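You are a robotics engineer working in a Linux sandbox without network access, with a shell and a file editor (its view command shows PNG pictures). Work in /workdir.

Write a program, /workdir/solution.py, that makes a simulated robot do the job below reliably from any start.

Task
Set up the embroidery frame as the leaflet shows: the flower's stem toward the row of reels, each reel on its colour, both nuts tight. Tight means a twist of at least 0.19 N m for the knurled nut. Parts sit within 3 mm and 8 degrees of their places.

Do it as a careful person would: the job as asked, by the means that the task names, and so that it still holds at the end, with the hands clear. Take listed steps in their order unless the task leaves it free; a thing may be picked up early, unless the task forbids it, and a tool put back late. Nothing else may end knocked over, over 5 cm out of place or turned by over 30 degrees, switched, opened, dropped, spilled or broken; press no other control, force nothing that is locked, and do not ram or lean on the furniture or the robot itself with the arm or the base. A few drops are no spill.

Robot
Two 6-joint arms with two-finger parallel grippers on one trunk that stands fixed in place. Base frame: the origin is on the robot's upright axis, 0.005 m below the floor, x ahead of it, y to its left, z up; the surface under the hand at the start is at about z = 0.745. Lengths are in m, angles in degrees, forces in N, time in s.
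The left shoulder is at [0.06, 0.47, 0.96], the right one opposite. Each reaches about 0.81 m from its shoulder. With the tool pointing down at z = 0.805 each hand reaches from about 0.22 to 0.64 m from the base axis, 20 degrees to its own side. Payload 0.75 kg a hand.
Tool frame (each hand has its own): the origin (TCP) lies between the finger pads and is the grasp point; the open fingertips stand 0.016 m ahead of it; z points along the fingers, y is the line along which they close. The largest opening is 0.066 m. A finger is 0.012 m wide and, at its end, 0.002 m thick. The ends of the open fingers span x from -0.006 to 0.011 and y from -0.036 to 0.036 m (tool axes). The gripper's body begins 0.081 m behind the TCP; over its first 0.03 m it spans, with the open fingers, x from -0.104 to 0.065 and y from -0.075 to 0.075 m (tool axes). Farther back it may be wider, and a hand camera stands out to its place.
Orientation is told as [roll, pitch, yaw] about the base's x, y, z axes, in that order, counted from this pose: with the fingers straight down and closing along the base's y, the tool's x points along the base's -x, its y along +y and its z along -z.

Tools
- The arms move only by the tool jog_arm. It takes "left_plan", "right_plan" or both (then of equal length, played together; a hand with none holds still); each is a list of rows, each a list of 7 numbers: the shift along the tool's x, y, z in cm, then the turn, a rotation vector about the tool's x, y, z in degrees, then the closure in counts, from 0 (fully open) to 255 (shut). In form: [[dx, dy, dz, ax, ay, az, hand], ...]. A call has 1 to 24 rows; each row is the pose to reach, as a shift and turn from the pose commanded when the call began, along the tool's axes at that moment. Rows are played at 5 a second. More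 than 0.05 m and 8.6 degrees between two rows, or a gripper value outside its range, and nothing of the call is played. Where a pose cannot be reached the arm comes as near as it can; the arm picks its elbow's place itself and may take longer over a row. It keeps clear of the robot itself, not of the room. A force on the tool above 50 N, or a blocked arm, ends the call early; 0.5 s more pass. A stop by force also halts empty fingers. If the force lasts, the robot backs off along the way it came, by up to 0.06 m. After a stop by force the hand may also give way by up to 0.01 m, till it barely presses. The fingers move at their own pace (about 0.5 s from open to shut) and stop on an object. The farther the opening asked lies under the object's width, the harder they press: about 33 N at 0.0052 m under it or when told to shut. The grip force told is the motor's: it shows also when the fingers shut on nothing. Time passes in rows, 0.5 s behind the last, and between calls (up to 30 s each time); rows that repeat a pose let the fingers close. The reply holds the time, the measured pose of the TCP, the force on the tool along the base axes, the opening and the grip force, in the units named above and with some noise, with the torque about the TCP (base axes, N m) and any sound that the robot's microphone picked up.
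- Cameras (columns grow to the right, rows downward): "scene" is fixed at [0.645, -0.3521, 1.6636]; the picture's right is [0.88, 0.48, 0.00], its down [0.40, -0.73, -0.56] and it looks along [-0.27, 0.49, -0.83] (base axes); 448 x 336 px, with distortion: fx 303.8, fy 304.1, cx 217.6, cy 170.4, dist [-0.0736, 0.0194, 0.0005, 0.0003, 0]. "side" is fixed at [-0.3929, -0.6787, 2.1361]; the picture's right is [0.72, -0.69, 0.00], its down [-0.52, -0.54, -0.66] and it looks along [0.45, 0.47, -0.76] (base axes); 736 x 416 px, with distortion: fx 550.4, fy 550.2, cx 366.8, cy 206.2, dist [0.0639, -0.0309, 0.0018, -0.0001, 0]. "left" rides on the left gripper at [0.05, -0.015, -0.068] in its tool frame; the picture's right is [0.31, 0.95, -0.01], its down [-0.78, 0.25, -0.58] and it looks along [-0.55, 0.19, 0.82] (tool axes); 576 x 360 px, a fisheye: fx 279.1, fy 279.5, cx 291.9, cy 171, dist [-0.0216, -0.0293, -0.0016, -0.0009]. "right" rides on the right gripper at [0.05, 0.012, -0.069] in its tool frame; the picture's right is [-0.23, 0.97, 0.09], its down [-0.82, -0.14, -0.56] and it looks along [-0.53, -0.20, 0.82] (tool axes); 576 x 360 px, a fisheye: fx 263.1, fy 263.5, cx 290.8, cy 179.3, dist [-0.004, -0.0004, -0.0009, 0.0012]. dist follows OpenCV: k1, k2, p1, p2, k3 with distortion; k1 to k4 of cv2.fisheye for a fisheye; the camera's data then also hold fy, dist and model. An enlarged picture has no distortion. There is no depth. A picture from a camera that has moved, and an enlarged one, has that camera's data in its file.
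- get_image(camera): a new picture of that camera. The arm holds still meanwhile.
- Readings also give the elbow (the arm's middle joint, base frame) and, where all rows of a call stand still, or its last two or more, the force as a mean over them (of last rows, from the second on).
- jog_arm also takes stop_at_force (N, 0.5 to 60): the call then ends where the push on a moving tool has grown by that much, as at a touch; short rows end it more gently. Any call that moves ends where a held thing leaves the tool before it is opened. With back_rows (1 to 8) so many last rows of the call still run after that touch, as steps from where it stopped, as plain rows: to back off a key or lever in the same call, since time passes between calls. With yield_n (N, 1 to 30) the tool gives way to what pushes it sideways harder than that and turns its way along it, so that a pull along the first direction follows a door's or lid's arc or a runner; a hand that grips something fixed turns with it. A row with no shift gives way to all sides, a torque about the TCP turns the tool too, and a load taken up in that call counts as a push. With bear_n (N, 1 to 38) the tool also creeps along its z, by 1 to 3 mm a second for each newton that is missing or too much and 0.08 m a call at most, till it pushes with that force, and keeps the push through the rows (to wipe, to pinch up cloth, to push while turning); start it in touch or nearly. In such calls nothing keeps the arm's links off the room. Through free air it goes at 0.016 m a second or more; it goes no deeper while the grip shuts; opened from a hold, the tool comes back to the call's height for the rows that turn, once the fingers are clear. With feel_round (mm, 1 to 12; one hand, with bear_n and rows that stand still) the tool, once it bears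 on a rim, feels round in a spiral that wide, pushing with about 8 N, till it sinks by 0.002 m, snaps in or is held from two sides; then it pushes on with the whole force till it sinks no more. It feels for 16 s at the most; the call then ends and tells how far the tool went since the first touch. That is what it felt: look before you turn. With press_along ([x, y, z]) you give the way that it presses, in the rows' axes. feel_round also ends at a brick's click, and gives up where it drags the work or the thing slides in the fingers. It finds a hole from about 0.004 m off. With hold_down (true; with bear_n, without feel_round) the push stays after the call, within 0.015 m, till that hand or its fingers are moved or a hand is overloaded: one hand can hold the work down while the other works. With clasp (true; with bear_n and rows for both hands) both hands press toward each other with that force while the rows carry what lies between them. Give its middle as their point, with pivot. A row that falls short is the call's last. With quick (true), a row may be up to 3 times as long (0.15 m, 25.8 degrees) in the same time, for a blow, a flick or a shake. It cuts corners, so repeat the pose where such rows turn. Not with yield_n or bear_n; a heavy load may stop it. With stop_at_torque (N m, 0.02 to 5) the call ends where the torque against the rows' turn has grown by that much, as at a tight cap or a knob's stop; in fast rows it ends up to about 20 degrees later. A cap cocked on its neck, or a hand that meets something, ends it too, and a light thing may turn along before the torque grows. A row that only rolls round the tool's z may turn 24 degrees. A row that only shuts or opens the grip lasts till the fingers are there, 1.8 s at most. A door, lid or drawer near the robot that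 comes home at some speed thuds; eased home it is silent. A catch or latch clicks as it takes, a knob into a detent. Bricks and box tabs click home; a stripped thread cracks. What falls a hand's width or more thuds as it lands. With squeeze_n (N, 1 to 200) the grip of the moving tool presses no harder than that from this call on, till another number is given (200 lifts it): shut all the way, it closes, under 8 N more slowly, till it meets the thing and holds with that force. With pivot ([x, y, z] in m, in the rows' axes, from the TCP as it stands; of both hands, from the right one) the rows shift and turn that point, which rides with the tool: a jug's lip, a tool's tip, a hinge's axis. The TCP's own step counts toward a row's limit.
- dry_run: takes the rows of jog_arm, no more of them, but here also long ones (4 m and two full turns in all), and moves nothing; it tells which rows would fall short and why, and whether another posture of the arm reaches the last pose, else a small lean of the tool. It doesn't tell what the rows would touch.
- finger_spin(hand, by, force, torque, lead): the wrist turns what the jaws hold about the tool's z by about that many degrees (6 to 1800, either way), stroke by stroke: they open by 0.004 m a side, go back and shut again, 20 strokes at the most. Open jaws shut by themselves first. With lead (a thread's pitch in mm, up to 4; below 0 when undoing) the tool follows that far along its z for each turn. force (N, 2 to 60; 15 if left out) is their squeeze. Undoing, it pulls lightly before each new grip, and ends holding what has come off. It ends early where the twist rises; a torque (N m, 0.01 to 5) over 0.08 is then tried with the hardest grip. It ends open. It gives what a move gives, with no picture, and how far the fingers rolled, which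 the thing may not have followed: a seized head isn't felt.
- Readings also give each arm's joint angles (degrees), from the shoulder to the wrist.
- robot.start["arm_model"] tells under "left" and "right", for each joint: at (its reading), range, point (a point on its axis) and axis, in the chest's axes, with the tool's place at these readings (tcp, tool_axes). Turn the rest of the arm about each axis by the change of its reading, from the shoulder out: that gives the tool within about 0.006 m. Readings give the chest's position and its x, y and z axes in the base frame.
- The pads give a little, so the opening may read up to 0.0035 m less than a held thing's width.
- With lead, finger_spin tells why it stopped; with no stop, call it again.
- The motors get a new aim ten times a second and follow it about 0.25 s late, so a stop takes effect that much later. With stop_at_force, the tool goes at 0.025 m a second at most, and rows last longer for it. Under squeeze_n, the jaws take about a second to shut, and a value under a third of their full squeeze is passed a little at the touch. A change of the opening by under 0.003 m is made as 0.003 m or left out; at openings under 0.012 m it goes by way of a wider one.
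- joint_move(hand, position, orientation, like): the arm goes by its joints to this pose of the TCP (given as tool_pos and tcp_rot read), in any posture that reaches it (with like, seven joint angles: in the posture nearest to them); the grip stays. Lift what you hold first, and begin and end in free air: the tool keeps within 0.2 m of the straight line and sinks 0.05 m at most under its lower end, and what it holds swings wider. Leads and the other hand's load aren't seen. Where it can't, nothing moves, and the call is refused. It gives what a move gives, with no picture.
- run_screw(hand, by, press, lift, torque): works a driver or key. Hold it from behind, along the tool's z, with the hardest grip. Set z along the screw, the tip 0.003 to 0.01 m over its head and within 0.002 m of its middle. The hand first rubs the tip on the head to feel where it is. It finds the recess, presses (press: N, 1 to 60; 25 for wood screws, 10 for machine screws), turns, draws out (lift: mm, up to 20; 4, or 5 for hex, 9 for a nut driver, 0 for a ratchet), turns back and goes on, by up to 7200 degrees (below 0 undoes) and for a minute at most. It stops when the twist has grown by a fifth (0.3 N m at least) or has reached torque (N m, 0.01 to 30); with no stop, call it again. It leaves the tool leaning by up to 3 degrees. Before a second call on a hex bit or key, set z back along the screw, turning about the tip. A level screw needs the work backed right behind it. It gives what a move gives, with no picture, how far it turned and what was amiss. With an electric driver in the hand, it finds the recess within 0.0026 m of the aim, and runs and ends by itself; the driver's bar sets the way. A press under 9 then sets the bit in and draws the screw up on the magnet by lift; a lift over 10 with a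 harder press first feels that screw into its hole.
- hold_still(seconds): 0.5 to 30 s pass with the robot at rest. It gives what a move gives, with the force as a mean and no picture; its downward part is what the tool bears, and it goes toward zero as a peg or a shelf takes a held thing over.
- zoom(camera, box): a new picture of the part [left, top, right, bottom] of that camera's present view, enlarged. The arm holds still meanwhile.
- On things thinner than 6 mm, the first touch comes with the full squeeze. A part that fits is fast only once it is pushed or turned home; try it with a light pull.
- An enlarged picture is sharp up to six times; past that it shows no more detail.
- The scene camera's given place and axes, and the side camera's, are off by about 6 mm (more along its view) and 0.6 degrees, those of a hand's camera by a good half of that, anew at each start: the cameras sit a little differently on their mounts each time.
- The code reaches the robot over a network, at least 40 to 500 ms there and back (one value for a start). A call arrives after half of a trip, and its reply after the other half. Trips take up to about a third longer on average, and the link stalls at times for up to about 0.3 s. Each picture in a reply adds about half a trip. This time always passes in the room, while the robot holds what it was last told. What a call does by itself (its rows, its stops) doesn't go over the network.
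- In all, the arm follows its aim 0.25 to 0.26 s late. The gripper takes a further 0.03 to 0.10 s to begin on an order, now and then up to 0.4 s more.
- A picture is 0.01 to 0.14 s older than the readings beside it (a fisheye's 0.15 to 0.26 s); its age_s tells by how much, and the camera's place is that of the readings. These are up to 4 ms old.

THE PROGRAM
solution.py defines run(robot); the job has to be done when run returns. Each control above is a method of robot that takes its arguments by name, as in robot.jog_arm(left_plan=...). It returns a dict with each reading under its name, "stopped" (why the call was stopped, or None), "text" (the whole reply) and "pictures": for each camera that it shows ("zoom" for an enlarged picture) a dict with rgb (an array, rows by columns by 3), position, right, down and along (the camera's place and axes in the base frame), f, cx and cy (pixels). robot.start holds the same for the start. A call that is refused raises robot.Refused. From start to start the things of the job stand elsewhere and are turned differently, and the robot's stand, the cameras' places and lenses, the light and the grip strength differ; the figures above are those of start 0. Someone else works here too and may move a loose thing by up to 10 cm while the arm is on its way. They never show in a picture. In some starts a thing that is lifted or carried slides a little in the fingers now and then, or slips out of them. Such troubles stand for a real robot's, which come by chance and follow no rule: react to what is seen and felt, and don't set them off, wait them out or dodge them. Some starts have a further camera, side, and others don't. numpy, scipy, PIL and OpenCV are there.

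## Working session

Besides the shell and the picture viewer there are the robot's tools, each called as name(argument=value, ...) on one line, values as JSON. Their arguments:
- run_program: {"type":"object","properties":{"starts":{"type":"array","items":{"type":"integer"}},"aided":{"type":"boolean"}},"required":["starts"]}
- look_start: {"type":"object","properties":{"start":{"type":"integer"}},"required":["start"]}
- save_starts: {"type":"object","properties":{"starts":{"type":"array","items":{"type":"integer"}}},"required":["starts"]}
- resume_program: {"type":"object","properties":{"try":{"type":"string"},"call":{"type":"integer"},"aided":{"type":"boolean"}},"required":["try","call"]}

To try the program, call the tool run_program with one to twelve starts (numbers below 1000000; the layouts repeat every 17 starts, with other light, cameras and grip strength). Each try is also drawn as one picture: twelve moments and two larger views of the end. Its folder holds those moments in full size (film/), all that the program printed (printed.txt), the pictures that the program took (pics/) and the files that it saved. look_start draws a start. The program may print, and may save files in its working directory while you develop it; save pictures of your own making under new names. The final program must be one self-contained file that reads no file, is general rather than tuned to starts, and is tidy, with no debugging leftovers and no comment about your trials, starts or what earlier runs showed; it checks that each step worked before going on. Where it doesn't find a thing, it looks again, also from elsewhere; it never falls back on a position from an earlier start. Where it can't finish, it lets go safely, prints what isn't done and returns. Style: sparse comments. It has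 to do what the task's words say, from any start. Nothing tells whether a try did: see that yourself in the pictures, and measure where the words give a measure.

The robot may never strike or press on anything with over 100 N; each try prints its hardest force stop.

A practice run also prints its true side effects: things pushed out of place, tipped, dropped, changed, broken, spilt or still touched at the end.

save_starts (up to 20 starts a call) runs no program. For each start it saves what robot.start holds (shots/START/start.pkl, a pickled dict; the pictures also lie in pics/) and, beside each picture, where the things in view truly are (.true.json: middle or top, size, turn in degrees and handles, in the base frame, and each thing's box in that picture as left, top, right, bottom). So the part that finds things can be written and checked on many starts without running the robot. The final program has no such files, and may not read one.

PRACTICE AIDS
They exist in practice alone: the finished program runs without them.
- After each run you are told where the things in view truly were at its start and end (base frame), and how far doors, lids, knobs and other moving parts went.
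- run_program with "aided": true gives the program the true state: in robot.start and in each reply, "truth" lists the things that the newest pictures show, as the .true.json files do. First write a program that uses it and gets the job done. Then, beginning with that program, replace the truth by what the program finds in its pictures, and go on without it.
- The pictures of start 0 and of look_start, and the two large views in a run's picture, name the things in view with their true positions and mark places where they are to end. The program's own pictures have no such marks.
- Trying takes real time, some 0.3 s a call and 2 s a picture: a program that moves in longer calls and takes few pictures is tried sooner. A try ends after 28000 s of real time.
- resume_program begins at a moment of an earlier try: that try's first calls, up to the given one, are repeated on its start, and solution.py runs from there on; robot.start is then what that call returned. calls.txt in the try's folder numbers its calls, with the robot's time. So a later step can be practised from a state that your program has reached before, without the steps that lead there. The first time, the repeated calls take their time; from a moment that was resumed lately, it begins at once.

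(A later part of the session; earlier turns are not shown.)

```bash
cd /workdir && cat src/j_job.py
```

```text
# ---------------------------------------------------------------- the job

SNUG, TIGHT = .13, .29

# A part's place on the base, and the height of the pin or rim over which it goes there, in mm.
Step = collections.namedtuple('Step', 'body at height mouth')


def weights(across, up, tilt, turn):
    return np.diag(1 / spread(across, up, tilt, turn))


class Job(Scout):
    def __init__(self, robot):
        super().__init__(robot)
        self.tight = set()

    def align(self, arm, present, target, W, tries=5):
        """Corrects the arm until a pose that it carries is at the target, within the weights' reciprocals."""
        for k in range(tries):
            error = gap(present(), target)
            if norm(W @ error) < 1.2 + .15 * k:
                break
            arm.nudge(error, present()[:3, 3], W)

    def shake(self, body, amount=1.):
        """Allows for a held part having moved between the pads."""
        pad = inverse(self.world.pose(body)) @ self.world.pose(body.parent) @ pose(PAD)
        self.world.loosen(body.slot, np.array([1.5 * MM, .5 * MM, 1.5 * MM, 2 * DEG, 3 * DEG, 1.5 * DEG]) * amount, pad)

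    def watch(self, arm, body):
        share, count = self.study(self.rig.picture(arm.hand), seek=False).get(body, (0, 0))
        return share > .38 and count >= 8

    def clamp(self, arm, body, width):
        arm.grip(0)
        if abs(arm.width - width + .001) > .004:
            raise Trouble(f'the fingers closed to {arm.width / MM:.1f} mm on the {body.kind}')

    def pick(self, body, carry):
        world, arm = self.world, self.use(carry.hand)
        relative = inverse(world.pose(body)) @ carry.source
        depth = (HEIGHT[body.kind] - HOLDS[body.kind][0]) * MM * world.scale

        def target():
            return world.pose(body) @ relative @ carry.grasp.tool

        def pad():
            return arm.tool @ pose(PAD)

        self.travel(arm, raised(target(), depth + .02))
        arm.grip(carry.grasp.width + .012)
        world.loosen(body.slot, spread(1.5, 0, 0, 1))
        if not self.watch(arm, body):
            raise Trouble(f'the {body.kind} is not where it was')
        arm.line(raised(target(), depth + .004))
        self.align(arm, pad, raised(target(), depth + .004) @ pose(PAD), weights(1.8, 4, 2, 3))
        arm.line(raised(target(), .001), .005)
        self.align(arm, pad, target() @ pose(PAD), weights(.9, .8, 2, 3))
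        self.clamp(arm, body, carry.grasp.width)
        world.put(body, arm.hand, world.pose(body) @ relative, np.zeros(6))
        arm.line(above(arm.hand, arm.tool, .03), .006)
        self.check_hold(arm, body)

    def check_hold(self, arm, body, amount=1.):
        for amount in (amount, 2.5):
            self.shake(body, amount)
            if self.watch(arm, body):
                return
        raise Trouble(f'the {body.kind} is not in the fingers as it should be')

    def move(self, arm, body, T):
        """The tool's pose that has a held part at T."""
        return T @ inverse(self.world.pose(body)) @ arm.tool

    def enter(self, arm, body, mouth, depth):
        """Starts a part on its pins or in its recess. The last way is made by the shoulder alone, which is exact."""
        world = self.world
        turn = {1: 2, 2: .3}.get(HOLDS[body.kind][1], 15)
        for aside in np.vstack([np.zeros((3, 2)), circle(1.5 * MM, 5)]):
            arc = jacobian(arm.hand, arm.q, mouth()[:3, 3])[:, 1]
            arc /= arc[2]

            def hover():
                return pose(mouth()[:3, 3] + [*aside, 0] + arc[:3] * .006, rot(arc[3:] * .006) @ mouth()[:3, :3])

            W = weights(.4, 2.5, 1, turn)
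            W[[0, 1, 3, 4, 5], 2] = -(W @ arc)[[0, 1, 3, 4, 5]]
            arm.line(self.move(arm, body, hover()), .005)
            world.loosen(world.base.slot, spread(.7, 0, 0, .3))
            self.check_hold(arm, body, .5)
            self.sharpen(arm, body)
            self.align(arm, lambda: world.pose(body), hover(), W, 9)
            sink = gap(world.pose(body), raised(mouth(), -.007))[2]
            step = np.eye(6)[1] * sink / jacobian(arm.hand, arm.q, mouth()[:3, 3])[2, 1]
            arm.follow([arm.q + step * k / 5 for k in range(1, 6)], learn=False)
            world.loosen(world.base.slot, spread(.7, 0, 0, .3))
            self.check_hold(arm, body, .4)
            if gap(mouth(), world.pose(body))[2] < -min(.55 * depth, .003):
                return
        raise Trouble(f'the {body.kind} does not go on')

    def pass_thread(self, arm, body, goal):
        """Sways a held part down past the end of the rods' threads, where it tends to catch."""
        world = self.world
        end = THREAD_END * MM * world.scale + world.table - goal(0)[2, 3]
        holes = np.array([[-.09, 0, 0], [.09, 0, 0]]) * (body.kind in WALLS)
        for sway in (.002, .0025, .003, .0035):
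            poses = between(arm.tool, self.move(arm, body, goal(end - .006)), .0008)
            arm.along(poses + poses[-1:] * 6, sway, learn=False)
            world.loosen(world.base.slot, spread(1.5, 0, 0, .6))
            self.check_hold(arm, body, .6)
            self.sharpen(arm, body)
            if apply(inverse(goal(end)) @ world.pose(body), holes)[:, 2].max() < -.0025:
                return
            arm.line(self.move(arm, body, goal(end + .002)), .003, learn=False)
        raise Trouble(f'the {body.kind} catches on the rods')

    def sharpen(self, arm, body):
        """Takes further views of a part against the base while its place there is in doubt."""
        world, point = self.world, self.world.pose(body)[:3, 3]
        for camera in [HANDS[arm.hand == 'left']] + self.rig.fixed:
            if camera in world.anchored and world.doubt(body, world.base, point) > .25 * MM:
                if world.in_sight(self.rig.lenses[camera], body):
                    world.observe(self.rig.close_up(camera, point, .13 if body.kind in WALLS else .07))

    def place(self, arm, body, parent, seat, drop):
        """Lowers a held part to its seat on the table or the base, over a pin or rim that stands drop high."""
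        world = self.world

        def goal(height):
            return raised(world.pose(parent) @ seat, height)

        self.travel(arm, self.move(arm, body, goal(drop + .02)))
        self.check_hold(arm, body)
        if drop:
            self.enter(arm, body, lambda: goal(drop), drop)
        if drop and body.kind in ('post', 'cradle', 'ring'):
            self.pass_thread(arm, body, goal)
        if drop and body.kind == 'nut':
            self.turn(arm, body, self.planner.sweep(arm, body, arm.tool, -1) * NOTCH, NOTCH, SNUG)
        else:
            arm.line(self.move(arm, body, goal(-.001)), .004, learn=False)
        short = max(gap(goal(0), world.pose(body))[2], 0) / MM
        arm.grip(arm.width + .012)
        world.put(body, parent, goal(0), spread(1.5, 1 + short, 1, 2) if drop else spread(2, 0, 0, 2))
        arm.line(above(arm.hand, arm.tool, .05), .007)
        world.loosen(world.base.slot, spread(1, 0, 0, .4) * bool(parent))
        if not self.watch(arm, body):
            raise Trouble(f'the {body.kind} is not where it was put')

    def turn(self, arm, nut, angle, step, torque, shift=np.zeros(3)):
        """Screws a held nut down by an angle; tells whether its twist rose to the torque on the way."""
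        parts = np.linspace(0, 1, max(round(angle / step), 1) + 1)[1:]
        point, lead = self.world.pose(nut)[:3, 3], PITCH * MM * angle / (2 * np.pi)
        if lean(arm.tool) > 175.5 * DEG:
            change = np.array([0, -lead / jacobian(arm.hand, arm.q, point)[2, 1], 0, 0, 0, angle])
            return arm.follow(arm.q + np.outer(parts, change), learn=False, stop_at_torque=torque)
        return arm.along([pose((shift - UP * lead) * part) @ turned(arm.tool, point, -angle * part) for part in parts],
                         learn=False, stop_at_torque=torque)

    def tighten(self, nut, seat):
        """Runs a nut down in strokes until it is snug, then turns it on slowly until it is tight."""
        world = self.world
        arm, first, notches = self.planner.stroke(self.arms.values(), nut, world.pose(world.base) @ seat)
        width, home, snug = 2 * RADIUS['nut'] * MM * world.scale, world.pose(nut)[:3, 3], False

        def start(notch=0):
            return pose(world.pose(nut)[:3, 3], rot_z(-notch * NOTCH)) @ first

        self.travel(self.use(arm.hand), raised(start(notches // 2), .03))
        arm.grip(width + .014)
        self.watch(arm, nut)
        arm.line(raised(start(notches // 2), .003), .005)
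        for _ in range(6 + 600 // notches):
            done = round((heading(first @ inverse(arm.tool)) + 2 * NOTCH) % (2 * np.pi) / NOTCH) - 2
            arm.along([raised(start(k), .003) for k in range(done, 0, -1)] + [start()])
            world.loosen(world.base.slot, spread(1.5, 0, 0, 3 if snug else .7))
            world.loosen(nut.slot, spread(.1, .3 + notches / 50, .1, 0))
            if not self.watch(arm, nut):
                raise Trouble('the nut is not on its rod')
            self.align(arm, lambda: arm.tool @ pose(PAD), start() @ pose(PAD), weights(.9, 1, 1.2, 6))
            self.clamp(arm, nut, width)
            if snug:
                if self.turn(arm, nut, min(notches * NOTCH, 21 * DEG), 1.5 * DEG, TIGHT):
                    self.tight.add(nut)
                snug = False
            else:
                drift = np.clip(home - world.pose(nut)[:3, 3], -.002, .002) * [1, 1, 0]
                snug = self.turn(arm, nut, notches * NOTCH, NOTCH, SNUG, drift)
            arm.grip(width + .014)
            if nut in self.tight:
                arm.line(above(arm.hand, arm.tool, .05), .007)
                world.loosen(world.base.slot, spread(1.5, 0, 0, 2))
                self.watch(arm, nut)
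                return
        raise Trouble('the nut does not get tight')

    def seat(self, step, height):
        return pose(np.array([*step.at, height]) * MM * self.world.scale)

    def sits(self, step, slack=0.):
        """Whether a part is at its place, or no more than slack above it."""
        world, body = self.world, step.body
        if not body.known or body.parent is not world.base:
            return False
        T = inverse(world.pose(world.base) @ self.seat(step, step.height)) @ world.pose(body)
        period = 2 * np.pi / HOLDS[body.kind][1]
        return (norm(T[:2, 3]) < .003 and T[2, 3] < .0022 + slack and lean(T) < 5 * DEG
                and (body.kind not in WALLS or lean(T) < 1.8 * DEG and abs(wrap(heading(T), period)) < 5 * DEG))

    def done(self, step):
        return self.sits(step) and (step.body.kind != 'nut' or step.body in self.tight)

    def advance(self, step):
        """Does the next thing that a step needs."""
        world, body = self.world, step.body
        height = step.mouth - LEAD_IN if body.kind == 'nut' else step.height
        if body.kind == 'nut' and self.sits(step, (height - step.height) * MM):
            return self.tighten(body, self.seat(step, step.height))
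        carry, direct = self.planner.carry(body, world.pose(world.base) @ self.seat(step, height))
        parent = world.base if carry.goal[2, 3] > world.table + .01 else None
        seat = inverse(world.pose(parent)) @ carry.goal
        self.pick(body, carry)
        self.place(self.arms[carry.hand], body, parent, seat, (step.mouth - height) * MM * world.scale * direct)

    def install(self, step):
        for _ in range(6):
            if self.done(step):
                return
            try:
                self.advance(step)
            except Trouble:
                if any(self.load(arm) and arm.width > .003 for arm in self.arms.values()):
                    raise
                point = self.world.pose(step.body)[:3, 3]
                for arm in self.arms.values():
                    if arm.hand not in self.parked and not arm.opening:
                        arm.grip(arm.width + .012)
                self.recover(step.body, point)
                if not step.body.known:
                    raise
        raise Trouble(f'the {step.body.kind} does not stay at its place')

    def steps(self):
        world, middle, shelf = self.world, np.mean(RODS, 0), BOARD_TOP + HEIGHT['post']
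        ears = shelf + HEIGHT['cradle']
        return [*(Step(*world.all(colour), at, BOARD_TOP, PEG_TOP) for colour, at in zip(world.pegs, PEGS)),
                Step(*world.all('cushion'), WELL, BOARD_TOP, WELL_TOP),
                *(Step(body, at, BOARD_TOP, ROD_TOP) for body, at in zip(world.all('post'), RODS)),
                Step(*world.all('cradle'), middle, shelf, ROD_TOP),
                Step(*world.all('hoop'), middle, shelf + LEDGE, shelf + RIM),
                Step(*world.all('ring'), middle, ears, ROD_TOP),
                *(Step(body, at, ears + HEIGHT['ring'], ROD_TOP) for body, at in zip(world.all('nut'), RODS))]
```

```bash
cd /workdir && cat src/d_track.py src/e_world.py
```

```text
# ---------------------------------------------------------------- edges

OPPONENT = np.array([[.45, .45, .45], [1., -1., 0], [.55, .55, -1.1]], np.float32)


def cast(placed, rays):
    """Depth, colour and index of the body that each camera ray meets first."""
    depth = np.full(len(rays), np.inf)
    colour = np.tile(np.array(MAT, float), (len(rays), 1))
    owner = np.full(len(rays), -1)
    for i, (solids, T, scale) in enumerate(placed):
        eye, d = inverse(T)[:3, 3] / scale, rays @ T[:3, :3]
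        for solid in solids:
            to = solid.middle - eye
            near = np.flatnonzero(to @ to - (d @ to) ** 2 < solid.reach ** 2)
            if len(near):
                t, on_top = solid.hit(eye, d[near])
                first = t * scale < depth[near]
                k = near[first]
                depth[k], colour[k], owner[k] = t[first] * scale, solid.colours[on_top[first].astype(int)], i
    return depth, colour, owner


def outline(shot, solids, T, scale):
    eye = inverse(T)[:3, 3] / scale
    pieces = [piece for s in solids for piece in s.edges(eye, 5 * norm(s.middle - eye) / shot.focal[0])]
    return np.vstack([p for p, _ in pieces]), np.vstack([t for _, t in pieces])


class Edges:
    """The points of the models' edges that a picture should show, with the step of colour at each."""

    def __init__(self, shot, placed, wanted):
        columns = []
        for i in wanted:
            solids, T, scale = placed[i]
            points, tangents = outline(shot, *placed[i])
            P = apply(T, points * scale)
            k = np.flatnonzero(shot.shows(P))
            columns.append((np.full(len(k), i), k, points[k], P[k], tangents[k] @ T[:3, :3].T))
        owner, index, points, P, tangents = (np.concatenate(c) for c in zip(*columns))
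        pixels = shot.project(P)
        normals = unit(shot.project(P + tangents * 1e-4) - pixels) @ np.array([[0, 1.], [-1., 0]])
        steps = np.array([-.6, .6, -1.8, 1.8])[:, None, None]
        depth, colour, _ = cast(placed, shot.rays((pixels + steps * normals).reshape(-1, 2)))
        depth, colour = depth.reshape(4, -1), colour.reshape(4, -1, 3) @ OPPONENT.T
        step, wide_step = colour[1] - colour[0], colour[3] - colour[2]
        in_front = depth[:2].min(0) > norm(P) * (1 - 3 / shot.focal[0]) - .006
        keep = in_front & (norm(step) > 18) & ((step * wide_step).sum(1) > 0)
        self.owner, self.index, self.points = owner[keep], index[keep], points[keep]
        self.pixels, self.normals, self.range = pixels[keep], normals[keep], norm(P)[keep]
        before, after = (colour[:2, keep] + colour[2:, keep]) / 2
        # Either side of an edge may lie in shadow.
        self.steps = np.array([after - before, .45 * after - before, after - .45 * before])

    def search(self, shot, reach):
        """Offsets along the normals of the three best matching edges within reach, and their strengths."""
        width = int(np.max(reach)) + 2
        offsets = np.arange(-width, width + 1.)
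        line = self.pixels[:, None] + offsets[:, None] * self.normals[:, None]
        along = self.normals[:, None, ::-1] * [1.5, -1.5]
        profile = sum(shot.sample(line + k * along) for k in (-1, 0, 1)) / 3 @ OPPONENT.T
        slope = (profile[:, 2:] - profile[:, :-2]) / 2
        score = np.einsum('nkc,hnc->hnk', slope, unit(self.steps))
        left, mid, right = score[..., :-2], score[..., 1:-1], score[..., 2:]
        contrast = np.maximum(norm(self.steps), 18)[..., None]
        peak = (mid > left) & (mid >= right) & (mid > 1.2 + .02 * contrast) & (mid > .5 * norm(slope[:, 1:-1]))
        peak &= np.abs(offsets[2:-2]) <= np.reshape(reach, (-1, 1))
        peak[1:] &= mid[1:] > .85 * norm(slope[:, 1:-1])
        strength = peak * np.minimum(mid / (.16 * contrast), 1 + .01 * mid / contrast) * [[[1]], [[.8]], [[.8]]]
        place = offsets[2:-2] + .5 * (left - right) / np.minimum(left - 2 * mid + right, -1e-6)
        place, strength = np.take_along_axis(place, strength.argmax(0)[None], 0)[0], strength.max(0)
        best = np.argsort(-strength, 1)[:, :3]
        strength = np.take_along_axis(strength, best, 1)
        return np.where(strength > 0, np.take_along_axis(place, best, 1), 1e3), strength


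# ---------------------------------------------------------------- the estimate of the scene

AREA, CELL = np.array([[.1, -.75], [.95, .8]]), .01
CELLS = lattice(*AREA, CELL)


def spread(across, up, tilt, turn):
    """Standard deviations of a pose, from mm and degrees."""
    return np.array([across * MM, across * MM, up * MM, tilt * DEG, tilt * DEG, turn * DEG])


def adjoint(T):
    A = np.zeros((6, 6))
    A[:3, :3] = A[3:, 3:] = T[:3, :3]
    A[:3, 3:] = np.cross(T[:3, 3], T[:3, :3].T).T
    return A


def gravity(hand, q):
    """Approximate torque of the arm's own weight on each joint."""
    points, axes, T = chain(hand, q)
    masses = ((.8, .3 * points[1] + .7 * points[2], 2), (.75, .38 * points[2] + .62 * points[3], 3),
              (1., points[3] + T[:3, 2] * .09, 6))
    lever = sum(mass * 9.8 * (centre - np.array(points)) * (np.arange(6) < joints)[:, None]
                for mass, centre, joints in masses)
    axes = np.array(axes)
    return lever[:, 0] * axes[:, 1] - lever[:, 1] * axes[:, 0]


class Body:
    """A part. Its parent is None (the table), the name of a hand, or the base."""

    def __init__(self, kind, slot):
        self.kind, self.slot, self.solids = kind, slot, SHAPES[kind]
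        self.parent = self.local = None

    @property
    def known(self):
        return self.local is not None


class World:
    WOBBLE = spread(.35, .35, .08, .08)

    def __init__(self):
        self.x, self.P = np.zeros(0), np.zeros((0, 0))
        self.common = self._allot([.06, .012])
        self.cameras = {name: self._allot(spread(5, 10, .6, .6)) for name in ('scene', 'side')}
        self.cameras.update({hand: self._allot(spread(2.5, 5, .4, .4)) for hand in HANDS})
        self.stand = {hand: self._allot(spread(5, 3, .15, .05)) for hand in HANDS}
        self.offset = {hand: self._allot(np.array([1.5, 1, 1, 2.5, 2.5, 2.5]) * DEG) for hand in HANDS}
        self.flex = {hand: self._allot(np.array([0, .04, .08, .5, .5, 0]) * DEG) for hand in HANDS}
        self.wobble = {hand: self._allot(self.WOBBLE) for hand in HANDS}
        self.pads = {(hand, side): self._allot(spread(.5, .7, .3, .3)) for hand in HANDS for side in FINGERS}
        kinds = ['base', 'leaflet', 'cradle', 'ring', 'hoop', 'cushion', *FLOSS, 'post', 'post', 'nut', 'nut']
        self.bodies = [Body(kind, self._allot(np.zeros(6))) for kind in kinds]
        self.base = self.bodies[0]
        self.read, self.joints, self.width, self.mount, self.gain = {}, {}, {}, {}, {}
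        self.pegs, self.anchored, self.mat = (), set(), np.zeros(CELLS.shape[:2], bool)

    @contextlib.contextmanager
    def trial(self):
        """Undoes the changes made within it, unless the function that it gives is called."""
        x, P, kept = self.x.copy(), self.P.copy(), []
        places = [(body.parent, body.local) for body in self.bodies]
        yield lambda: kept.append(True) or True
        if not kept:
            self.x, self.P = x, P
            for body, place in zip(self.bodies, places):
                body.parent, body.local = place

    def _allot(self, sigmas):
        slot = slice(len(self.x), len(self.x) + len(sigmas))
        self.x, self.P = np.pad(self.x, (0, len(sigmas))), np.pad(self.P, (0, len(sigmas)))
        self.loosen(slot, sigmas)
        return slot

    def loosen(self, slot, sigmas, frame=None):
        root = np.diag(sigmas) if frame is None else adjoint(frame) * sigmas
        self.P[slot, slot] += root @ root.T

    def forget(self, slot, sigmas, kept=0.):
        self.x[slot] *= kept
        self.P[slot] *= kept
        self.P[:, slot] *= kept
        self.loosen(slot, np.multiply(sigmas, np.sqrt(1 - kept * kept)))

    @property
    def scale(self):
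        return 1 + self.x[0]

    @property
    def table(self):
        return .743 + self.x[1]

    def size(self, body):
        return 1. if body.kind == 'leaflet' else self.scale

    def all(self, kind):
        return [body for body in self.bodies if body.kind == kind]

    def moved(self, hand, read, joints, width):
        if hand in self.read:
            self.forget(self.wobble[hand], self.WOBBLE, .95 * np.exp(-norm(joints - self.joints[hand]) / .5))
        self.read[hand], self.joints[hand], self.width[hand] = read, joints, width

    def footing(self, hand):
        return pose(SHOULDER[hand]) @ twist(self.x[self.stand[hand]]) @ pose(-SHOULDER[hand])

    def bend(self, hand, q):
        """By how much the joints' true angles exceed their readings."""
        return self.x[self.offset[hand]] + self.x[self.flex[hand]] * gravity(hand, q)

    def tool_at(self, hand, q):
        return self.footing(hand) @ forward(hand, q + self.bend(hand, q))

    def _linked(self, T, J, local, slot):
        T = T @ local @ twist(self.x[slot])
        J = J.copy()
        J[:, slot] = adjoint(T)
        return T, J

    def _frame(self, item):
        """The pose of the table (None), a hand or a body, and its derivative by the state."""
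        if isinstance(item, Body):
            local = item.local
            if isinstance(item.parent, Body):
                local = pose(local[:3, 3] * self.scale, local[:3, :3])
            T, J = self._frame(item.parent)
            if isinstance(item.parent, Body):
                J[:3, 0] += T[:3, :3] @ item.local[:3, 3]
            return self._linked(T, J, local, item.slot)
        J = np.zeros((6, len(self.x)))
        if item is None:
            J[2, 1] = 1
            return pose(UP * self.table), J
        q = self.joints[item]
        points, axes, _ = chain(item, q)
        J[:, self.offset[item]] = np.c_[np.cross(points, axes), axes].T
        J[:, self.flex[item]] = J[:, self.offset[item]] * gravity(item, q)
        J[:, self.stand[item]] = adjoint(pose(SHOULDER[item]))
        return self._linked(self.tool_at(item, q), J, inverse(forward(item, q)) @ self.read[item], self.wobble[item])

    def pose(self, item):
        return self._frame(item)[0]

    def _eye(self, shot):
        slot = self.cameras[shot.camera]
        if shot.camera in HANDS:
            return self._linked(*self._frame(shot.camera), self.mount[shot.camera], slot)
        return self._linked(np.eye(4), np.zeros((6, len(self.x))), shot.told, slot)

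    def eye(self, shot):
        return self._eye(shot)[0]

    def put(self, body, parent, T, sigmas):
        local = inverse(self.pose(parent)) @ T
        if isinstance(parent, Body):
            local[:3, 3] /= self.scale
        body.parent, body.local = parent, local
        self.forget(body.slot, sigmas)

    def doubt(self, a, b, point):
        """The largest standard deviation of a's level position against b, at a point."""
        J = self._frame(a)[1] - self._frame(b)[1]
        J = (J[:3] + np.cross(J[3:].T, point).T)[:2]
        return np.sqrt(np.linalg.eigvalsh(J @ self.P @ J.T)[-1])

    def scene(self, shot):
        """The things that a picture may show, their models in its frame, and their derivatives."""
        eye, J_eye = self._eye(shot)
        frames = [(body, body.solids, self.size(body), self._frame(body)) for body in self.bodies if body.known]
        for hand in HANDS:
            T, J = self._frame(hand)
            frames += [(hand, solids, 1., self._linked(T, J, pose([0, side * self.width[hand] / 2, 0]),
                                                       self.pads[hand, side])) for side, solids in FINGERS.items()]
            frames += [(None, solids, 1., (link, J)) for solids, link in self.links(hand, T, hand != shot.camera)]
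        frames.append((None, PLATFORM, 1., (np.eye(4), J_eye)))
        back = inverse(eye)
        A = adjoint(back)
        return ([item for item, *_ in frames], [(solids, back @ T, scale) for _, solids, scale, (T, _) in frames],
                [A @ (J - J_eye) for *_, (_, J) in frames])

    def in_sight(self, shot, body):
        items, placed, _ = self.scene(shot)
        _, T, scale = placed[items.index(body)]
        P = apply(T, np.vstack([solid.skin(.01) for solid in body.solids]) * scale * [.97, .97, .97])
        return np.mean(shot.shows(P, 10) & (cast(placed, unit(P))[2] == items.index(body))) > .35

    def links(self, hand, tool, with_hand=True):
        q = self.joints[hand]
        points = chain(hand, q)[0]
        return [(LINKS[0], pose(points[1], rot_z(q[0]) @ rot_y(q[1]))),
                (LINKS[1], pose(points[2], rot_z(q[0]) @ rot_y(q[1] + q[2])))] + [(LINKS[2], tool)] * with_hand

    def _rows(self, shot, edges, items, placed, jacobians):
        H = np.zeros((len(edges.owner), len(self.x)))
        for i in set(edges.owner):
            k = edges.owner == i
            _, T, scale = placed[i]
            P = apply(T, edges.points[k] * scale)
            shifts = (shot.project(P[:, None] + np.eye(3) * 1e-5) - edges.pixels[k][:, None]) / 1e-5
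            g = np.einsum('nij,nj->ni', shifts, edges.normals[k])
            H[k] = np.c_[g, np.cross(P, g)] @ jacobians[i]
            if isinstance(items[i], Body) and items[i].kind != 'leaflet':
                H[k, 0] += (g * (P - T[:3, 3])).sum(1) / scale
        return H

    def fit(self, shot, chosen, limit=45, shift=None):
        """Moves the state to fit the chosen things' edges; tells (share matched, points) for each.

        Edges are sought up to limit pixels from where they would be if the scene were moved by shift.
        """
        prior, shrink = self.x.copy(), 1.
        if shift is not None:
            eye, slot = self.eye(shot), self.cameras[shot.camera]
            T = twist(self.x[slot]) @ inverse(shift @ eye) @ eye
            self.x[slot] = np.r_[T[:3, 3], rotvec(T[:3, :3])]
        while True:
            items, placed, jacobians = self.scene(shot)
            edges = Edges(shot, placed, [i for i, item in enumerate(items) if item in chosen])
            if len(edges.owner) < 6:
                self.x = prior
                return {}
            H = self._rows(shot, edges, items, placed, jacobians)
            grain = np.hypot(.7, .15 * MM * shot.focal[0] / edges.range)
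            slack = np.minimum(3 * np.sqrt(np.maximum((H @ self.P * H).sum(1), 0)), limit) * shrink
            offsets, strength = edges.search(shot, 3.5 * grain + slack)
            offsets = offsets + (H @ (self.x - prior))[:, None]
            crowd = 1 + np.bincount(edges.owner)[edges.owner] / 40
            rows = np.arange(len(H))
            for part in (.5, .35, .25, .15, .1):
                sigma = np.maximum(grain, part * slack)
                miss = (offsets - (H @ (self.x - prior))[:, None]) / sigma[:, None]
                weights = strength / (1 + miss ** 2) ** 2
                best = weights.argmax(1)
                match = weights[rows, best]
                weighted = H.T * (match / sigma ** 2 / crowd)
                A = np.eye(len(prior)) + self.P @ weighted @ H
                self.x = prior + np.linalg.solve(A, self.P @ (weighted @ offsets[rows, best]))
            if shrink < 1 and (slack < 4 * grain).all():
                break
            shrink *= .5
        self.P = np.linalg.solve(A, self.P)
        self.P = (self.P + self.P.T) / 2
        match = match / np.clip(strength[rows, best], .5, 1)
        owner = np.where((match > .3) | (shot.sample(edges.pixels[None]).mean(-1)[0] > 48), edges.owner, -1)
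        return {items[i]: (match[owner == i].mean(), np.sum(owner == i)) for i in set(owner) - {-1}}

    def observe(self, shot):
        """Takes in a picture, leaving out the things that it does not show where they should be."""
        chosen = [body for body in self.bodies if body.known and body.kind != 'leaflet']
        chosen += [shot.camera] if shot.camera in HANDS else []
        before = self.x.copy(), self.P.copy()
        scores = self.fit(shot, chosen) if chosen else {}
        good = [item for item, (share, count) in scores.items() if share > .38 and count >= 8]
        if len(good) < len(scores):
            self.x, self.P = before
            if good:
                scores.update(self.fit(shot, good))
        return scores
```

```bash
cd /workdir && cat src/f_find.py src/i_scout.py; ls dev; cat dev/build.sh dev/x_all.py dev/x_res.py dev/hooks.py dev/brief.py dev/lagfit.py
```

```text
# ---------------------------------------------------------------- finding things

# For each kind: the height of the face that is sought, the grid (mm), the turns tried (degrees), its telling colour.
SIGNS = {
    'base': (23, 7, range(0, 180, 6), WOOD),
    'leaflet': (4, 7, range(-135, -44, 3), WHITE),
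    'cradle': (11, 4, range(0, 180, 12), WOOD),
    'ring': (10, 4, range(0, 180, 12), DARK),
    'hoop': (6, 4, range(0, 360, 20), PETAL),
    'cushion': (24, 3, [0], RED),
    'post': (50, 2, [0], DARK),
    'nut': (15, 2, [0], STEEL),
    **{name: (38, 2, [0], SHAPES[name][1].colours[0]) for name in FLOSS},
}


def tones(rgb):
    return np.log(np.asarray(rgb, np.float32) + 25) @ np.array([[1, 0, 0], [-1, -1, 1], [0, 1, 0]], np.float32)


def likeness(rgb, colour):
    """How well pixels have a colour, from 0 to 1. Small things come out paler than they are."""
    miss, hue = tones(rgb) - tones(colour), (tones(colour) - tones(MAT)) * [1, 1, 0]
    miss = miss - np.clip(miss @ hue / (hue @ hue + 1e-6), -.35, 0)[..., None] * hue
    return 1 / (1 + (norm(miss / ([.05, .07, .3] + .12 * np.abs(hue))) / 2.2) ** 4)


@functools.lru_cache(None)
def template(kind, turn):
    """A thing's colours from above with a margin of mat, and the weight of each."""
    height, step = SIGNS[kind][:2]
    half = step * (int(max(norm(s.middle[:2]) + s.reach for s in SHAPES[kind]) / MM / step) + 3)
    points = lattice([-half] * 2, [half + 1] * 2, step) * MM
    depth, colour, owner = (a.reshape(*points.shape[:2], -1) for a in cast(
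        [(SHAPES[kind], pose(-UP * 50, rot_z(turn * DEG)), 1.)], unit(level(points, -50).reshape(-1, 3))))
    face = np.abs(50 - depth[..., 0] - height * MM) < .035
    margin = cv2.dilate(face.astype(np.uint8), cv2.getStructuringElement(cv2.MORPH_ELLIPSE, (7, 7)))
    weight = np.float32(face | (margin > 0) & (owner[..., 0] < 0))
    return cv2.GaussianBlur(colour, (0, 0), .7), weight / weight.sum()


def concordance(rgb, colours, weight):
    """How well the contrasts about each point of a picture agree with a template's, up to 1."""
    picture, pattern = (tones(c) * np.float32([2, 1.3, 1]) for c in (rgb, colours))
    pattern -= (pattern * weight[..., None]).sum((0, 1))
    common = sum(cv2.filter2D(picture[..., c], -1, pattern[..., c] * weight) for c in range(3))
    variance = cv2.filter2D((picture ** 2).sum(-1), -1, weight) - (cv2.filter2D(picture, -1, weight) ** 2).sum(-1)
    return 2 * common / (variance + (pattern ** 2 * weight[..., None]).sum())


class Sight:
    """A picture with its colours balanced on the mat, set against the estimate."""

    def __init__(self, world, shot):
        self.world, self.shot = world, shot
        pixels = lattice([0, 0], shot.size + 3, 4)
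        rays, eye = shot.rays(pixels), world.eye(shot)
        self.items, placed, _ = world.scene(shot)
        self.depth, _, self.owner = cast(placed, rays.reshape(-1, 3))
        self.columns = pixels.shape[1]
        down = rays @ eye[:3, :3].T
        ground = eye[:3, 3] + down * (world.table - eye[2, 3]) / np.minimum(down[..., 2:], -1e-6)
        rgb = shot.sample(pixels)
        bare = shot.shows(rays) & (self.owner < 0).reshape(rays.shape[:2]) & (rgb[..., 1] > 65)
        rgb = rgb[bare & (np.abs(ground[..., :2] - [.5, .05]) < [.27, .5]).all(-1)]
        if len(rgb) > 400:
            purple = (.35 * rgb[:, 0] + .65 * rgb[:, 2]) / rgb[:, 1]
            world.gain[shot.camera] = MAT / np.median(rgb[purple > np.quantile(purple, .85) - .03], 0)
        self.gain = world.gain.get(shot.camera, 1.)

    def colours(self, points, ignored=()):
        """The colours at a grid of points, and where the picture has a clear view of them."""
        P = apply(inverse(self.world.eye(self.shot)), points)
        pixels = self.shot.project(P)
        cell = np.round(np.clip(pixels, 0, self.shot.size - 1) / 4).astype(int) @ [1, self.columns]
        blocks = np.array([item not in ignored for item in self.items] + [False])
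        return self.shot.sample(pixels) * self.gain, self.shot.shows(P) & ~blocks[self.owner[cell]]

    def chart(self):
        """Notes where the mat lies bare."""
        rgb, clear = self.colours(level(CELLS, self.world.table))
        self.world.mat |= clear & (np.maximum(likeness(rgb, MAT), likeness(rgb * 1.4, MAT)) > .75)

    def candidates(self, kind, ignored):
        height, step, turns, colour = SIGNS[kind]
        size, table = MM * (1 if kind == 'leaflet' else self.world.scale), self.world.table
        points = lattice(*AREA, step * size)
        rgb, clear = self.colours(level(points, table + height * size), ignored)
        x, y, w, h = cv2.boundingRect(cv2.dilate(clear.astype(np.uint8), np.ones((9, 9))))
        if not w:
            return
        rgb[~clear] = MAT
        rgb, points = rgb[y:y + h, x:x + w], points[y:y + h, x:x + w]
        scores = np.array([concordance(rgb, *template(kind, turn)) for turn in turns])
        best = scores.max(0)
        peaks = np.argwhere((best == cv2.dilate(best, np.ones((9, 9)))) & (best > .35))
        for i, j in sorted(peaks, key=lambda p: -best[p[0], p[1]])[:3 if len(turns) > 1 else 7]:
            yield pose([*points[i, j], table], rot_z(turns[scores[:, i, j].argmax()] * DEG))

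    def agreement(self, body):
        """How well the picture has the body's telling colour, over how many pixels, and its share in view."""
        items, placed, _ = self.world.scene(self.shot)
        i = items.index(body)
        solids, T, scale = placed[i]
        corners = self.shot.project(apply(T, outline(self.shot, solids, T, scale)[0] * scale))
        low, high = np.clip([corners.min(0), corners.max(0)], -self.shot.size, 2 * self.shot.size)
        step = max((high - low).max() / 45, 1)
        pixels = lattice(low, high + 1, step).reshape(-1, 2)
        rays = self.shot.rays(pixels)
        _, colour, owner = cast(placed, rays)
        shown = (owner == i) & self.shot.shows(rays)
        telling = shown & (colour == SIGNS[body.kind][3]).all(1)
        if not telling.any():
            return 0, 0, 0
        rgb = self.shot.sample(pixels[None, telling]) * self.gain
        like = {kind: likeness(rgb, SIGNS[kind][3]).mean() for kind in (FLOSS if body.kind in FLOSS else [body.kind])}
        return (2 * like[body.kind] - sum(like.values()), telling.sum() * step ** 2,
                shown.sum() / (cast([placed[i]], rays)[2] == 0).sum())

    def peg_colours(self, T):
        """The colours under the pegs of a base at this pose, if they show there."""
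        points = level(np.array(PEGS)[:, None] + circle(12, 12), BOARD_TOP) * MM * self.world.scale
        rgb, clear = self.colours(apply(T, points), self.world.bodies)
        shares = {name: (likeness(rgb, colour) * clear).mean(1) for name, colour in FLOSS.items()}
        order = max(itertools.permutations(FLOSS), key=lambda o: sum(shares[n][i] for i, n in enumerate(o)))
        return order if np.median([shares[n][i] for i, n in enumerate(order)]) > .5 else None

    def flower(self, T, body):
        """The hoop's pose, turned to where its bloom is seen."""
        points = lattice([-45, -45], [46, 46], 2)
        rgb, clear = self.colours(apply(T, level(points, 1.5) * MM * self.world.scale), [body])
        x, y = (points * (likeness(rgb, PETAL) * clear * (norm(points) < 45))[..., None]).sum((0, 1))
        return T @ pose(R=rot_z(np.arctan2(-x, y)))

    def confirms(self, body, shift=None):
        world, T = self.world, self.world.pose(body)
        slack = (30 if body.kind in ('base', 'leaflet') else 2.5 * SIGNS[body.kind][1]) * MM
        limit = slack * self.shot.focal[0] / norm(T[:3, 3] - world.eye(self.shot)[:3, 3])
        share, count = world.fit(self.shot, [body], limit, shift).get(body, (0, 0))
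        if share < .5 or count < 14:
            return False
        like, area, in_view = self.agreement(body)
        return like > .5 and area > 30 and in_view > .55

    def find(self, body):
        """Looks for a body anywhere on the table."""
        for T in self.candidates(body.kind, [body]):
            if body.kind == 'leaflet' and abs(T[1, 3] - self.world.pose(self.world.base)[1, 3]) > .4:
                continue
            with self.world.trial() as keep:
                self.world.put(body, None, T, spread(40, 0, 0, 10 if len(SIGNS[body.kind][2]) > 1 else 0))
                if body.kind == 'hoop':
                    self.confirms(body)
                    self.world.put(body, None, self.flower(self.world.pose(body), body), spread(40, 0, 0, 10))
                if self.agreement(body)[0] > .25 and self.confirms(body):
                    return keep()
        return False

    def anchor(self):
        """Finds the base, and with it a camera's error, however large."""
        world, base = self.world, self.world.base
        for T in self.candidates('base', world.bodies):
            for T in (T, T @ pose(R=rot_z(np.pi))):
                with world.trial() as keep:
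                    if not base.known:
                        world.put(base, None, T, spread(40, 0, 0, 10))
                    shift = T @ inverse(world.pose(base))
                    if abs(heading(shift)) < 25 * DEG and self.confirms(base, shift):
                        order = self.peg_colours(world.pose(base))
                        if order:
                            world.pegs, base.solids = order, base_solids(order)
                            world.anchored.add(self.shot.camera)
                            return keep()
        return False


# ---------------------------------------------------------------- looking about

class Scout:
    """Moves the cameras about and keeps the estimate of the table up to date."""
    SPOTS = ((.33, .3), (.56, .33), (.56, .08), (.28, .08), (.36, .52), (.68, .5))

    def __init__(self, robot):
        self.rig = Rig(robot)
        self.world, self.arms = self.rig.world, self.rig.arms
        self.planner, self.parked = Planner(self.world), set()

    def load(self, arm):
        return next((body for body in self.world.bodies if body.known and body.parent == arm.hand), None)

    def cruising(self, arm, T):
        load = self.load(arm)
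        hang = arm.tool[2, 3] - self.world.pose(load)[2, 3] if load else .016
        return above(arm.hand, T, max(self.world.table + CRUISE + hang - T[2, 3], 0))

    def travel(self, arm, T):
        """Goes up to carrying height, across, and down to a pose."""
        if norm(gap(arm.tool, self.cruising(arm, arm.tool))) > .01:
            arm.line(self.cruising(arm, arm.tool), .02)
        if not arm.synchronous:
            arm.synchronise()
        top = self.cruising(arm, T)
        self.parked.discard(arm.hand)
        arm.follow(self.planner.route(arm, top, self.load(arm)) + [arm.solve(P) for P in between(top, T, .016)])

    def park(self, arm):
        if arm.hand not in self.parked:
            self.travel(arm, beside_shoulder(arm.hand, 0, .27, 1.09, 18, 62))
            if arm.opening < OPEN:
                arm.grip(OPEN)
            self.parked.add(arm.hand)

    def use(self, hand):
        self.park(self.arms[HANDS[hand == 'left']])
        return self.arms[hand]

    def study(self, shot, seek=True):
        """Takes in a picture and looks in it for what is missing; tells how well each thing matched."""
        world = self.world
        if shot.camera not in world.anchored or not world.base.known:
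            if shot.camera in HANDS:
                world.fit(shot, [shot.camera])
            if not Sight(world, shot).anchor():
                return {}
        scores = world.observe(shot)
        sight = Sight(world, shot)
        if shot.camera in HANDS:
            sight.chart()
        for body in world.bodies if seek else ():
            if not body.known and (shot.camera in HANDS or body.kind == 'leaflet') and sight.find(body):
                sight = Sight(world, shot)
        return scores

    def view(self, hand, point, distance, aside=0, steepness=80):
        T = self.planner.vantage(self.arms[hand], np.array(point), distance, aside, steepness)
        if T is None:
            return {}
        arm = self.use(hand)
        self.travel(arm, T)
        if arm.opening < OPEN:
            arm.grip(OPEN)
        return self.study(self.rig.picture(hand))

    def calibrate(self, hand):
        """Learns an arm's errors from views of the base."""
        world, side = self.world, np.sign(SHOULDER[hand][1])
        for y, aside, steepness in ((.1, 0, 72), (-.1, 30, 60), (.25, -30, 75), (0, -15, 50), (.1, 50, 70)):
            point = world.pose(world.base)[:3, 3] if world.base.known else (.44, y * side, world.table)
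            self.view(hand, point, .48, aside * side, steepness)
            if hand in world.anchored:
                return
        raise Trouble(f'the {hand} camera does not find the base')

    def search(self, wanted):
        """Looks over the table, from ever other places, until the wanted things are found."""
        for aside, steepness, distance in ((25, 62, .36), (-30, 75, .3), (0, 50, .42)):
            for (hand, side), (x, y) in itertools.product((('right', -1), ('left', 1)), self.SPOTS):
                if all(body.known for body in wanted):
                    return
                self.view(hand, (x, y * side, self.world.table), distance, aside * side, steepness)

    def recover(self, body, point):
        """Finds a body that is no longer where it was, looking about its last place first."""
        body.parent = body.local = None
        point = np.append(point[:2], self.world.table)
        for hand in sorted(HANDS, key=lambda hand: norm(point - SHOULDER[hand])):
            for distance, aside, steepness in ((.34, 0, 65), (.3, 35, 55), (.3, -35, 80)):
                if not body.known:
                    self.view(hand, point, distance, aside, steepness)
        self.search([body])

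    def survey(self):
        world = self.world
        for arm in self.arms.values():
            arm.synchronise()
        for arm in sorted(self.arms.values(), key=lambda arm: -arm.tool[2, 3]):
            self.park(arm)
        for camera in self.rig.fixed:
            self.study(self.rig.close_up(camera, (.54, .04, world.table + .03), .38))
        for hand, side in zip(HANDS, (1, -1)):
            self.calibrate(hand)
            for (x, y), aside in zip(self.SPOTS[:2], (-25, 20)):
                self.view(hand, (x, y * side + .07, world.table), .4, aside * side)
            self.view(hand, world.pose(world.base)[:3, 3], .33, 40 * side, 55)
        self.search(world.bodies)


V.pkl
brief.py
build.sh
dims.pkl
ed.py
find_test.py
fit_dims.py
hooks.py
ident.py
joint.py
kin.py
lagfit.py
lib0.py
lib1.py
mont.py
off.py
plan_test.py
plot.py
poses.pkl
shapes_dev.py
show.py
tone_test.py
x_1.py
x_all.py
x_res.py
x_survey.py
#!/bin/bash
# usage: build.sh [extra files appended before the hooks]
cd /workdir; cat src/*.py "$@" dev/hooks.py > solution.py; python3 -m py_compile solution.py
def run(robot):
    job=Job(robot);job.survey()
    job.search=lambda w:None
    for s in job.steps(): job.install(s)
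def resume(robot):
    import glob
    for f in sorted(glob.glob('/workdir/runs/*/snap.pkl'))[::-1]:
        if f.split('/')[-2] in RES:
            run=f.split('/')[-2];n=RES[run]
            L=pickle.load(open(f.replace('snap','log'),'rb'))
            ref=[l[2] for l in L[:n+1] if 'left_tool_pos' in l[2]][-1]
            mine=robot.start if 'left_tool_pos' in robot.start else robot._r.hold_still(seconds=.5)
            if max(norm(np.subtract(ref[h+'_tool_pos'],mine[h+'_tool_pos'])) for h in HANDS)<.0006:
                return restore(robot,(lambda S:S.get(('mark',n)) or S['pic',n])(pickle.load(open(f,'rb'))))
    raise Exception('no snapshot')


# ======== practice hooks (not in the final program)
import pickle, traceback, time, os, sys
np.set_printoptions(precision=1, suppress=True, linewidth=200)
cv2.setNumThreads(1)
NAMES={'hoop frame base':'base','frame post':'post','hoop cradle':'cradle','hooped flower embroidery':'hoop','clamp ring':'ring','yellow floss reel':'yellow','green floss reel':'green','pink floss reel':'pink','pincushion':'cushion','knurled nut':'nut','embroidery frame leaflet':'leaflet'}
U6=np.array([MM]*3+[DEG]*3)
class Recorder:
    def __init__(self, robot):
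        self._r, self.start, self.Refused, self.log = robot, robot.start, robot.Refused, [('start', {}, robot.start)]
        self.truth=[];self.n=0;self.t=0
    def __getattr__(self, name):
        def call(**k):
            try: r = getattr(self._r, name)(**k)
            except self.Refused as e:
                self.log.append((name, k, {'refused': str(e)})); dbg('REFUSED', name, e); raise
            self.n+=1;self.t=r.get('time_s',self.t)
            if r.get('pictures'):
                self.truth=r.get('truth',[])
                for t in self.truth:
                    if t['name'] in NAMES and t['tilt']>20 and (key:=(t['name'],round(t['centre'][0],2),round(t['centre'][1],2))) not in SEEN: SEEN.add(key);dbg('TIPPED',t['name'],t['centre'],t['tilt'])
            if r.get('stopped'): dbg('STOPPED',name,r['stopped'].split(';')[0])
            extra=[l for l in r['text'].split('\n') if l and not l.startswith(('left_','right_','time_s','chest')) and 'joints allow' not in l and 'stopped in' not in l]
            if name not in('get_image','zoom','joint_move') and (name!='jog_arm' or extra): dbg('TEXT',name,extra)
            self.log.append((name, k, r)); return r
        return call
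REC = JOB = OUT = None;SEEN=set()
def dbg(*a):
    print(f'[{REC.n} {REC.t:.0f}s]',*a,file=OUT,flush=True)
def nm(it): return it if isinstance(it,str) else it.kind
def true_of(b):
    w=JOB.world;T=w.pose(b);c=apply(T,UP*(ROD_TOP if b.kind=='base' else HEIGHT[b.kind])*MM*w.scale/2)
    ts=[t for t in REC.truth if NAMES.get(t['name'])==b.kind]
    if not ts: return None,c
    return min(ts,key=lambda t:norm(t['centre']-c)),c
def err(b):
    if not b.known: return 'unknown'
    t,c=true_of(b)
    if t is None: return ''
    tb,cb=true_of(JOB.world.base)
    if tb: JOB.off=cb-tb['centre']
    T=JOB.world.pose(b)
    return f"{b.kind} err {(c-t['centre']-getattr(JOB,'off',0))/MM} tilt {np.arccos(min(T[2,2],1))/DEG:.1f}/{t['tilt']}"+(f" yaw {heading(T)/DEG:.1f}/{t['yaw']}" if b.kind in WALLS else '')
def wrapm(cls,name,after=None,before=None):
    f=getattr(cls,name,None)
    if f is None: return
    def g(*a,**k):
        if before: before(*a,**k)
        r=f(*a,**k)
        if after: after(r,*a,**k)
        return r
    setattr(cls,name,g)
def snapshot():
    w=JOB.world;ix=lambda p:w.bodies.index(p) if isinstance(p,Body) else p
    return pickle.dumps(dict(w={k:v for k,v in w.__dict__.items() if k not in('bodies','base')},b=[(ix(b.parent),b.local) for b in w.bodies],
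        a={h:{k:v for k,v in a.__dict__.items() if k not in('rig','world')} for h,a in JOB.arms.items()},parked=JOB.parked,tight=[ix(b) for b in getattr(JOB,'tight',[])],lens={c:{k:v for k,v in s.__dict__.items() if k not in('soft','rgb')} for c,s in JOB.rig.lenses.items()},fixed=JOB.rig.fixed))
def restore(robot,blob):
    global JOB
    d=pickle.loads(blob);rig=Rig.__new__(Rig);rig.robot,rig.world,rig.last,rig.fixed=robot,World(),{},d['fixed'];w=rig.world;w.__dict__.update(d['w'])
    for b,(p,l) in zip(w.bodies,d['b']): b.parent,b.local=w.bodies[p] if isinstance(p,int) else p,l
    w.base.solids=base_solids(w.pegs);rig.lenses={}
    for c,v in d['lens'].items(): s=rig.lenses[c]=Shot.__new__(Shot);s.__dict__.update(v)
    rig.arms={h:Arm(rig,h) for h in HANDS}
    for h,v in d['a'].items(): rig.arms[h].__dict__.update(v)
    real=globals()['Rig'];globals()['Rig']=lambda r:rig;JOB=Job(robot);globals()['Rig']=real;JOB.parked=d['parked'];JOB.tight={w.bodies[i] for i in d.get('tight',[])};return JOB
SNAP={}
def mark(tag): SNAP[('mark',REC.n)]=snapshot();dbg('=== MARK',tag)
def setjob(r,self,*a): globals()['JOB']=self
wrapm(Scout,'__init__',setjob)
for _n in('picture','close_up'): wrapm(Rig,_n,lambda *a,**k:JOB and SNAP.__setitem__(('pic',len(REC.log)-1),snapshot()))
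wrapm(World,'observe',lambda r,w,sh,*a,**k:dbg('  see',sh.camera,'z' if sh.model is None else '',' '.join(f'{nm(k)[:4]}:{v[0]:.2f}/{v[1]}' for k,v in r.items()),*[f'| {err(b)} doubt {w.doubt(b,w.base,w.pose(b)[:3,3])/MM:.2f}' for b in w.bodies if b.known and b.parent in HANDS]))
wrapm(Sight,'anchor',lambda r,s:dbg('  anchor',s.shot.camera,r))
wrapm(Sight,'find',lambda r,s,b,*a,**k:r and dbg('  found',b.kind,err(b) if b.kind!='leaflet' else ''))
wrapm(Planner,'carry',lambda r,p,b,*a,**k:dbg('carry',b.kind,r[0].hand,f'cost {r[0].cost:.1f} tilt {np.arcsin(-r[0].grasp.tool[2,0])/DEG:.0f}',r[1],r[0].goal[:3,3].round(3).tolist()))
wrapm(Arm,'nudge',None,lambda a,e,*x,**k:dbg('    nudge',e/U6))
wrapm(Arm,'grip',lambda r,a,*x,**k:dbg('  grip',a.hand,f'{a.opening/MM:.1f} -> {a.width/MM:.1f}',a.rig.last[a.hand+'_gripper_force']))
wrapm(Arm,'follow',lambda r,a,path,*x,**k:dbg('    moved',a.hand,len(path),'miss',gap(forward(a.hand,path[-1]),forward(a.hand,a.q))/U6,'F',a.rig.last[a.hand+'_contact_force']))
def seated(j,s):
    if not s.body.known: return 'unknown'
    return gap(j.world.pose(j.world.base)@j.seat(s,s.height),j.world.pose(s.body)@pose(R=rot_z(0 if s.body.kind=='hoop' else heading(j.world.pose(j.world.base))-heading(j.world.pose(s.body)))))/U6
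wrapm(Job,'advance',lambda r,j,s:dbg('seat error',seated(j,s),j.done(s)),lambda j,s:mark('advance '+nm(s.body)))
def tn(b):
    t=true_of(b)[0];tb=true_of(JOB.world.base)[0]
    return t and (t['centre'][2],t['yaw'],t['tilt']),tb and (tb['centre'][:2],tb['yaw'])
wrapm(Job,'turn',lambda r,j,arm,n,a,s,t,*x:dbg(f'turn {a/DEG:.0f} {t} stop {bool(r)} w {arm.width} Tz',j.rig.last[arm.hand+'_ft_torque'][2],'before',tn(n)))
wrapm(Planner,'stroke',lambda r,*a:dbg('stroke',r[0].hand,f'tilt {np.arcsin(-r[1][2,0])/DEG:.0f}',r[2]))
wrapm(Job,'place',lambda r,j,arm,b,*a,**k:dbg('placed',err(b),j.world.x[b.slot]/U6),lambda j,arm,b,*a,**k:dbg('place',b.kind))
wrapm(Job,'pass_thread',lambda *a,**k:dbg('passed'))
wrapm(Job,'enter',lambda *a,**k:dbg('entered'),lambda *a,**k:dbg('enter'))
_init=Trouble.__init__
Trouble.__init__=lambda self,*a:(_init(self,*a),dbg('TROUBLE',*a))[0]
_run = run
def run(robot):
    global REC, OUT
    REC = Recorder(robot); t = time.time(); OUT=open('dbg.txt','w')
    try: _run(REC)
    except Exception: print(traceback.format_exc()[-150:]);dbg(traceback.format_exc())
    if JOB: mark('end')
    for l in REC.log:
        for p in l[2].get('pictures',{}).values(): p['rgb']=cv2.imencode('.png',p['rgb'])[1]
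    pickle.dump(REC.log, open('log.pkl', 'wb'));pickle.dump(SNAP,open('snap.pkl','wb'))
    print('calls %d, real %.0f s, cpu %.0f s' % (REC.n,time.time() - t, time.process_time()))
import sys,re
run=sys.argv[1];lo=int(sys.argv[2]) if len(sys.argv)>2 else 0;hi=int(sys.argv[3]) if len(sys.argv)>3 else 99999;lev=int(sys.argv[4]) if len(sys.argv)>4 else 0
Ls=open(f'/workdir/runs/{run}/dbg.txt').read().split('\n');n=0;nud=0
for i,l in enumerate(Ls):
    m=re.match(r'\[(\d+) \d+s\]',l)
    if m: n=int(m[1])
    if not lo<=n<=hi: continue
    l=re.sub(r' +',' ',re.sub(r'^\[(\d+) \d+s\]',r'\1',l)).replace('[ ','[')
    if lev<2:
        if ' nudge' in l: nud+=1;last=l;continue
        if ' moved' in l and not re.search('entered|enter |stuck',' '.join(Ls[i-1:i+2])): continue
        if ' see ' in l:
            if '|' not in l and lev<1: continue
            if lev<1:
                k=l.split('|')[1].split()[0][:4];l=' '.join(l.split()[:3]+[x for x in l.split('|')[0].split() if x.startswith((k,'base'))])+' |'+l.split('|')[1]
        if nud: l=f'({nud} nudges) '+l;nud=0
    print(l[:220])
exec(open('/workdir/dev/off.py').read())
def series(runs):
    cmd={};rows=[];Q={};rig=Rig.__new__(Rig);rig.world=World();rig.last={}
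    for run,upto in runs:
        L=pickle.load(open(f'/workdir/runs/{run}/log.pkl','rb'))
        for i,(n,k,r) in enumerate(L[:upto+1]):
            if 'refused' in r: continue
            Q=dict(rig.world.joints);rig._note(r)
            if n=='joint_move': cmd[k['hand']]=pose(k['position'],Rotation.from_euler('xyz',k['orientation'],degrees=True).as_matrix()@DOWN)
            if n=='jog_arm':
                h='left' if 'left_plan' in k else 'right'
                if cmd.get(h) is None: continue
                C=np.array([joints_for(h,cmd[h])]+[joints_for(h,cmd[h]@twist(np.r_[np.array(p[:3])/100,np.array(p[3:6])*DEG])) for p in k[h+'_plan']])/DEG
                p=np.array(k[h+'_plan'][-1]);cmd[h]=cmd[h]@twist(np.r_[p[:3]/100,p[3:6]*DEG])
                if r['stopped']: cmd[h]=None;continue
                q=rig.world.joints[h]
                rows.append(dict(run=runs[0][0],i=i,h=h,q=q/DEG,dq=(q-Q[h])/DEG,lag=C[-1]-q/DEG,lag0=C[0]-Q[h]/DEG,dc=C[-1]-C[0],last=C[-1]-C[max(-3,-len(C))],n=len(C)-2,g=gravity(h,q)))
    return rows
R=[]
for rs in ([('010_start10',118),('011_start10',999)],[('016_start12',312),('017_start12',999)],[('016_start1',999)],[('016_start0',999)],[('016_start3',999)]): R+=series(rs)
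pickle.dump(R,open('/tmp/R.pkl','wb'))
```

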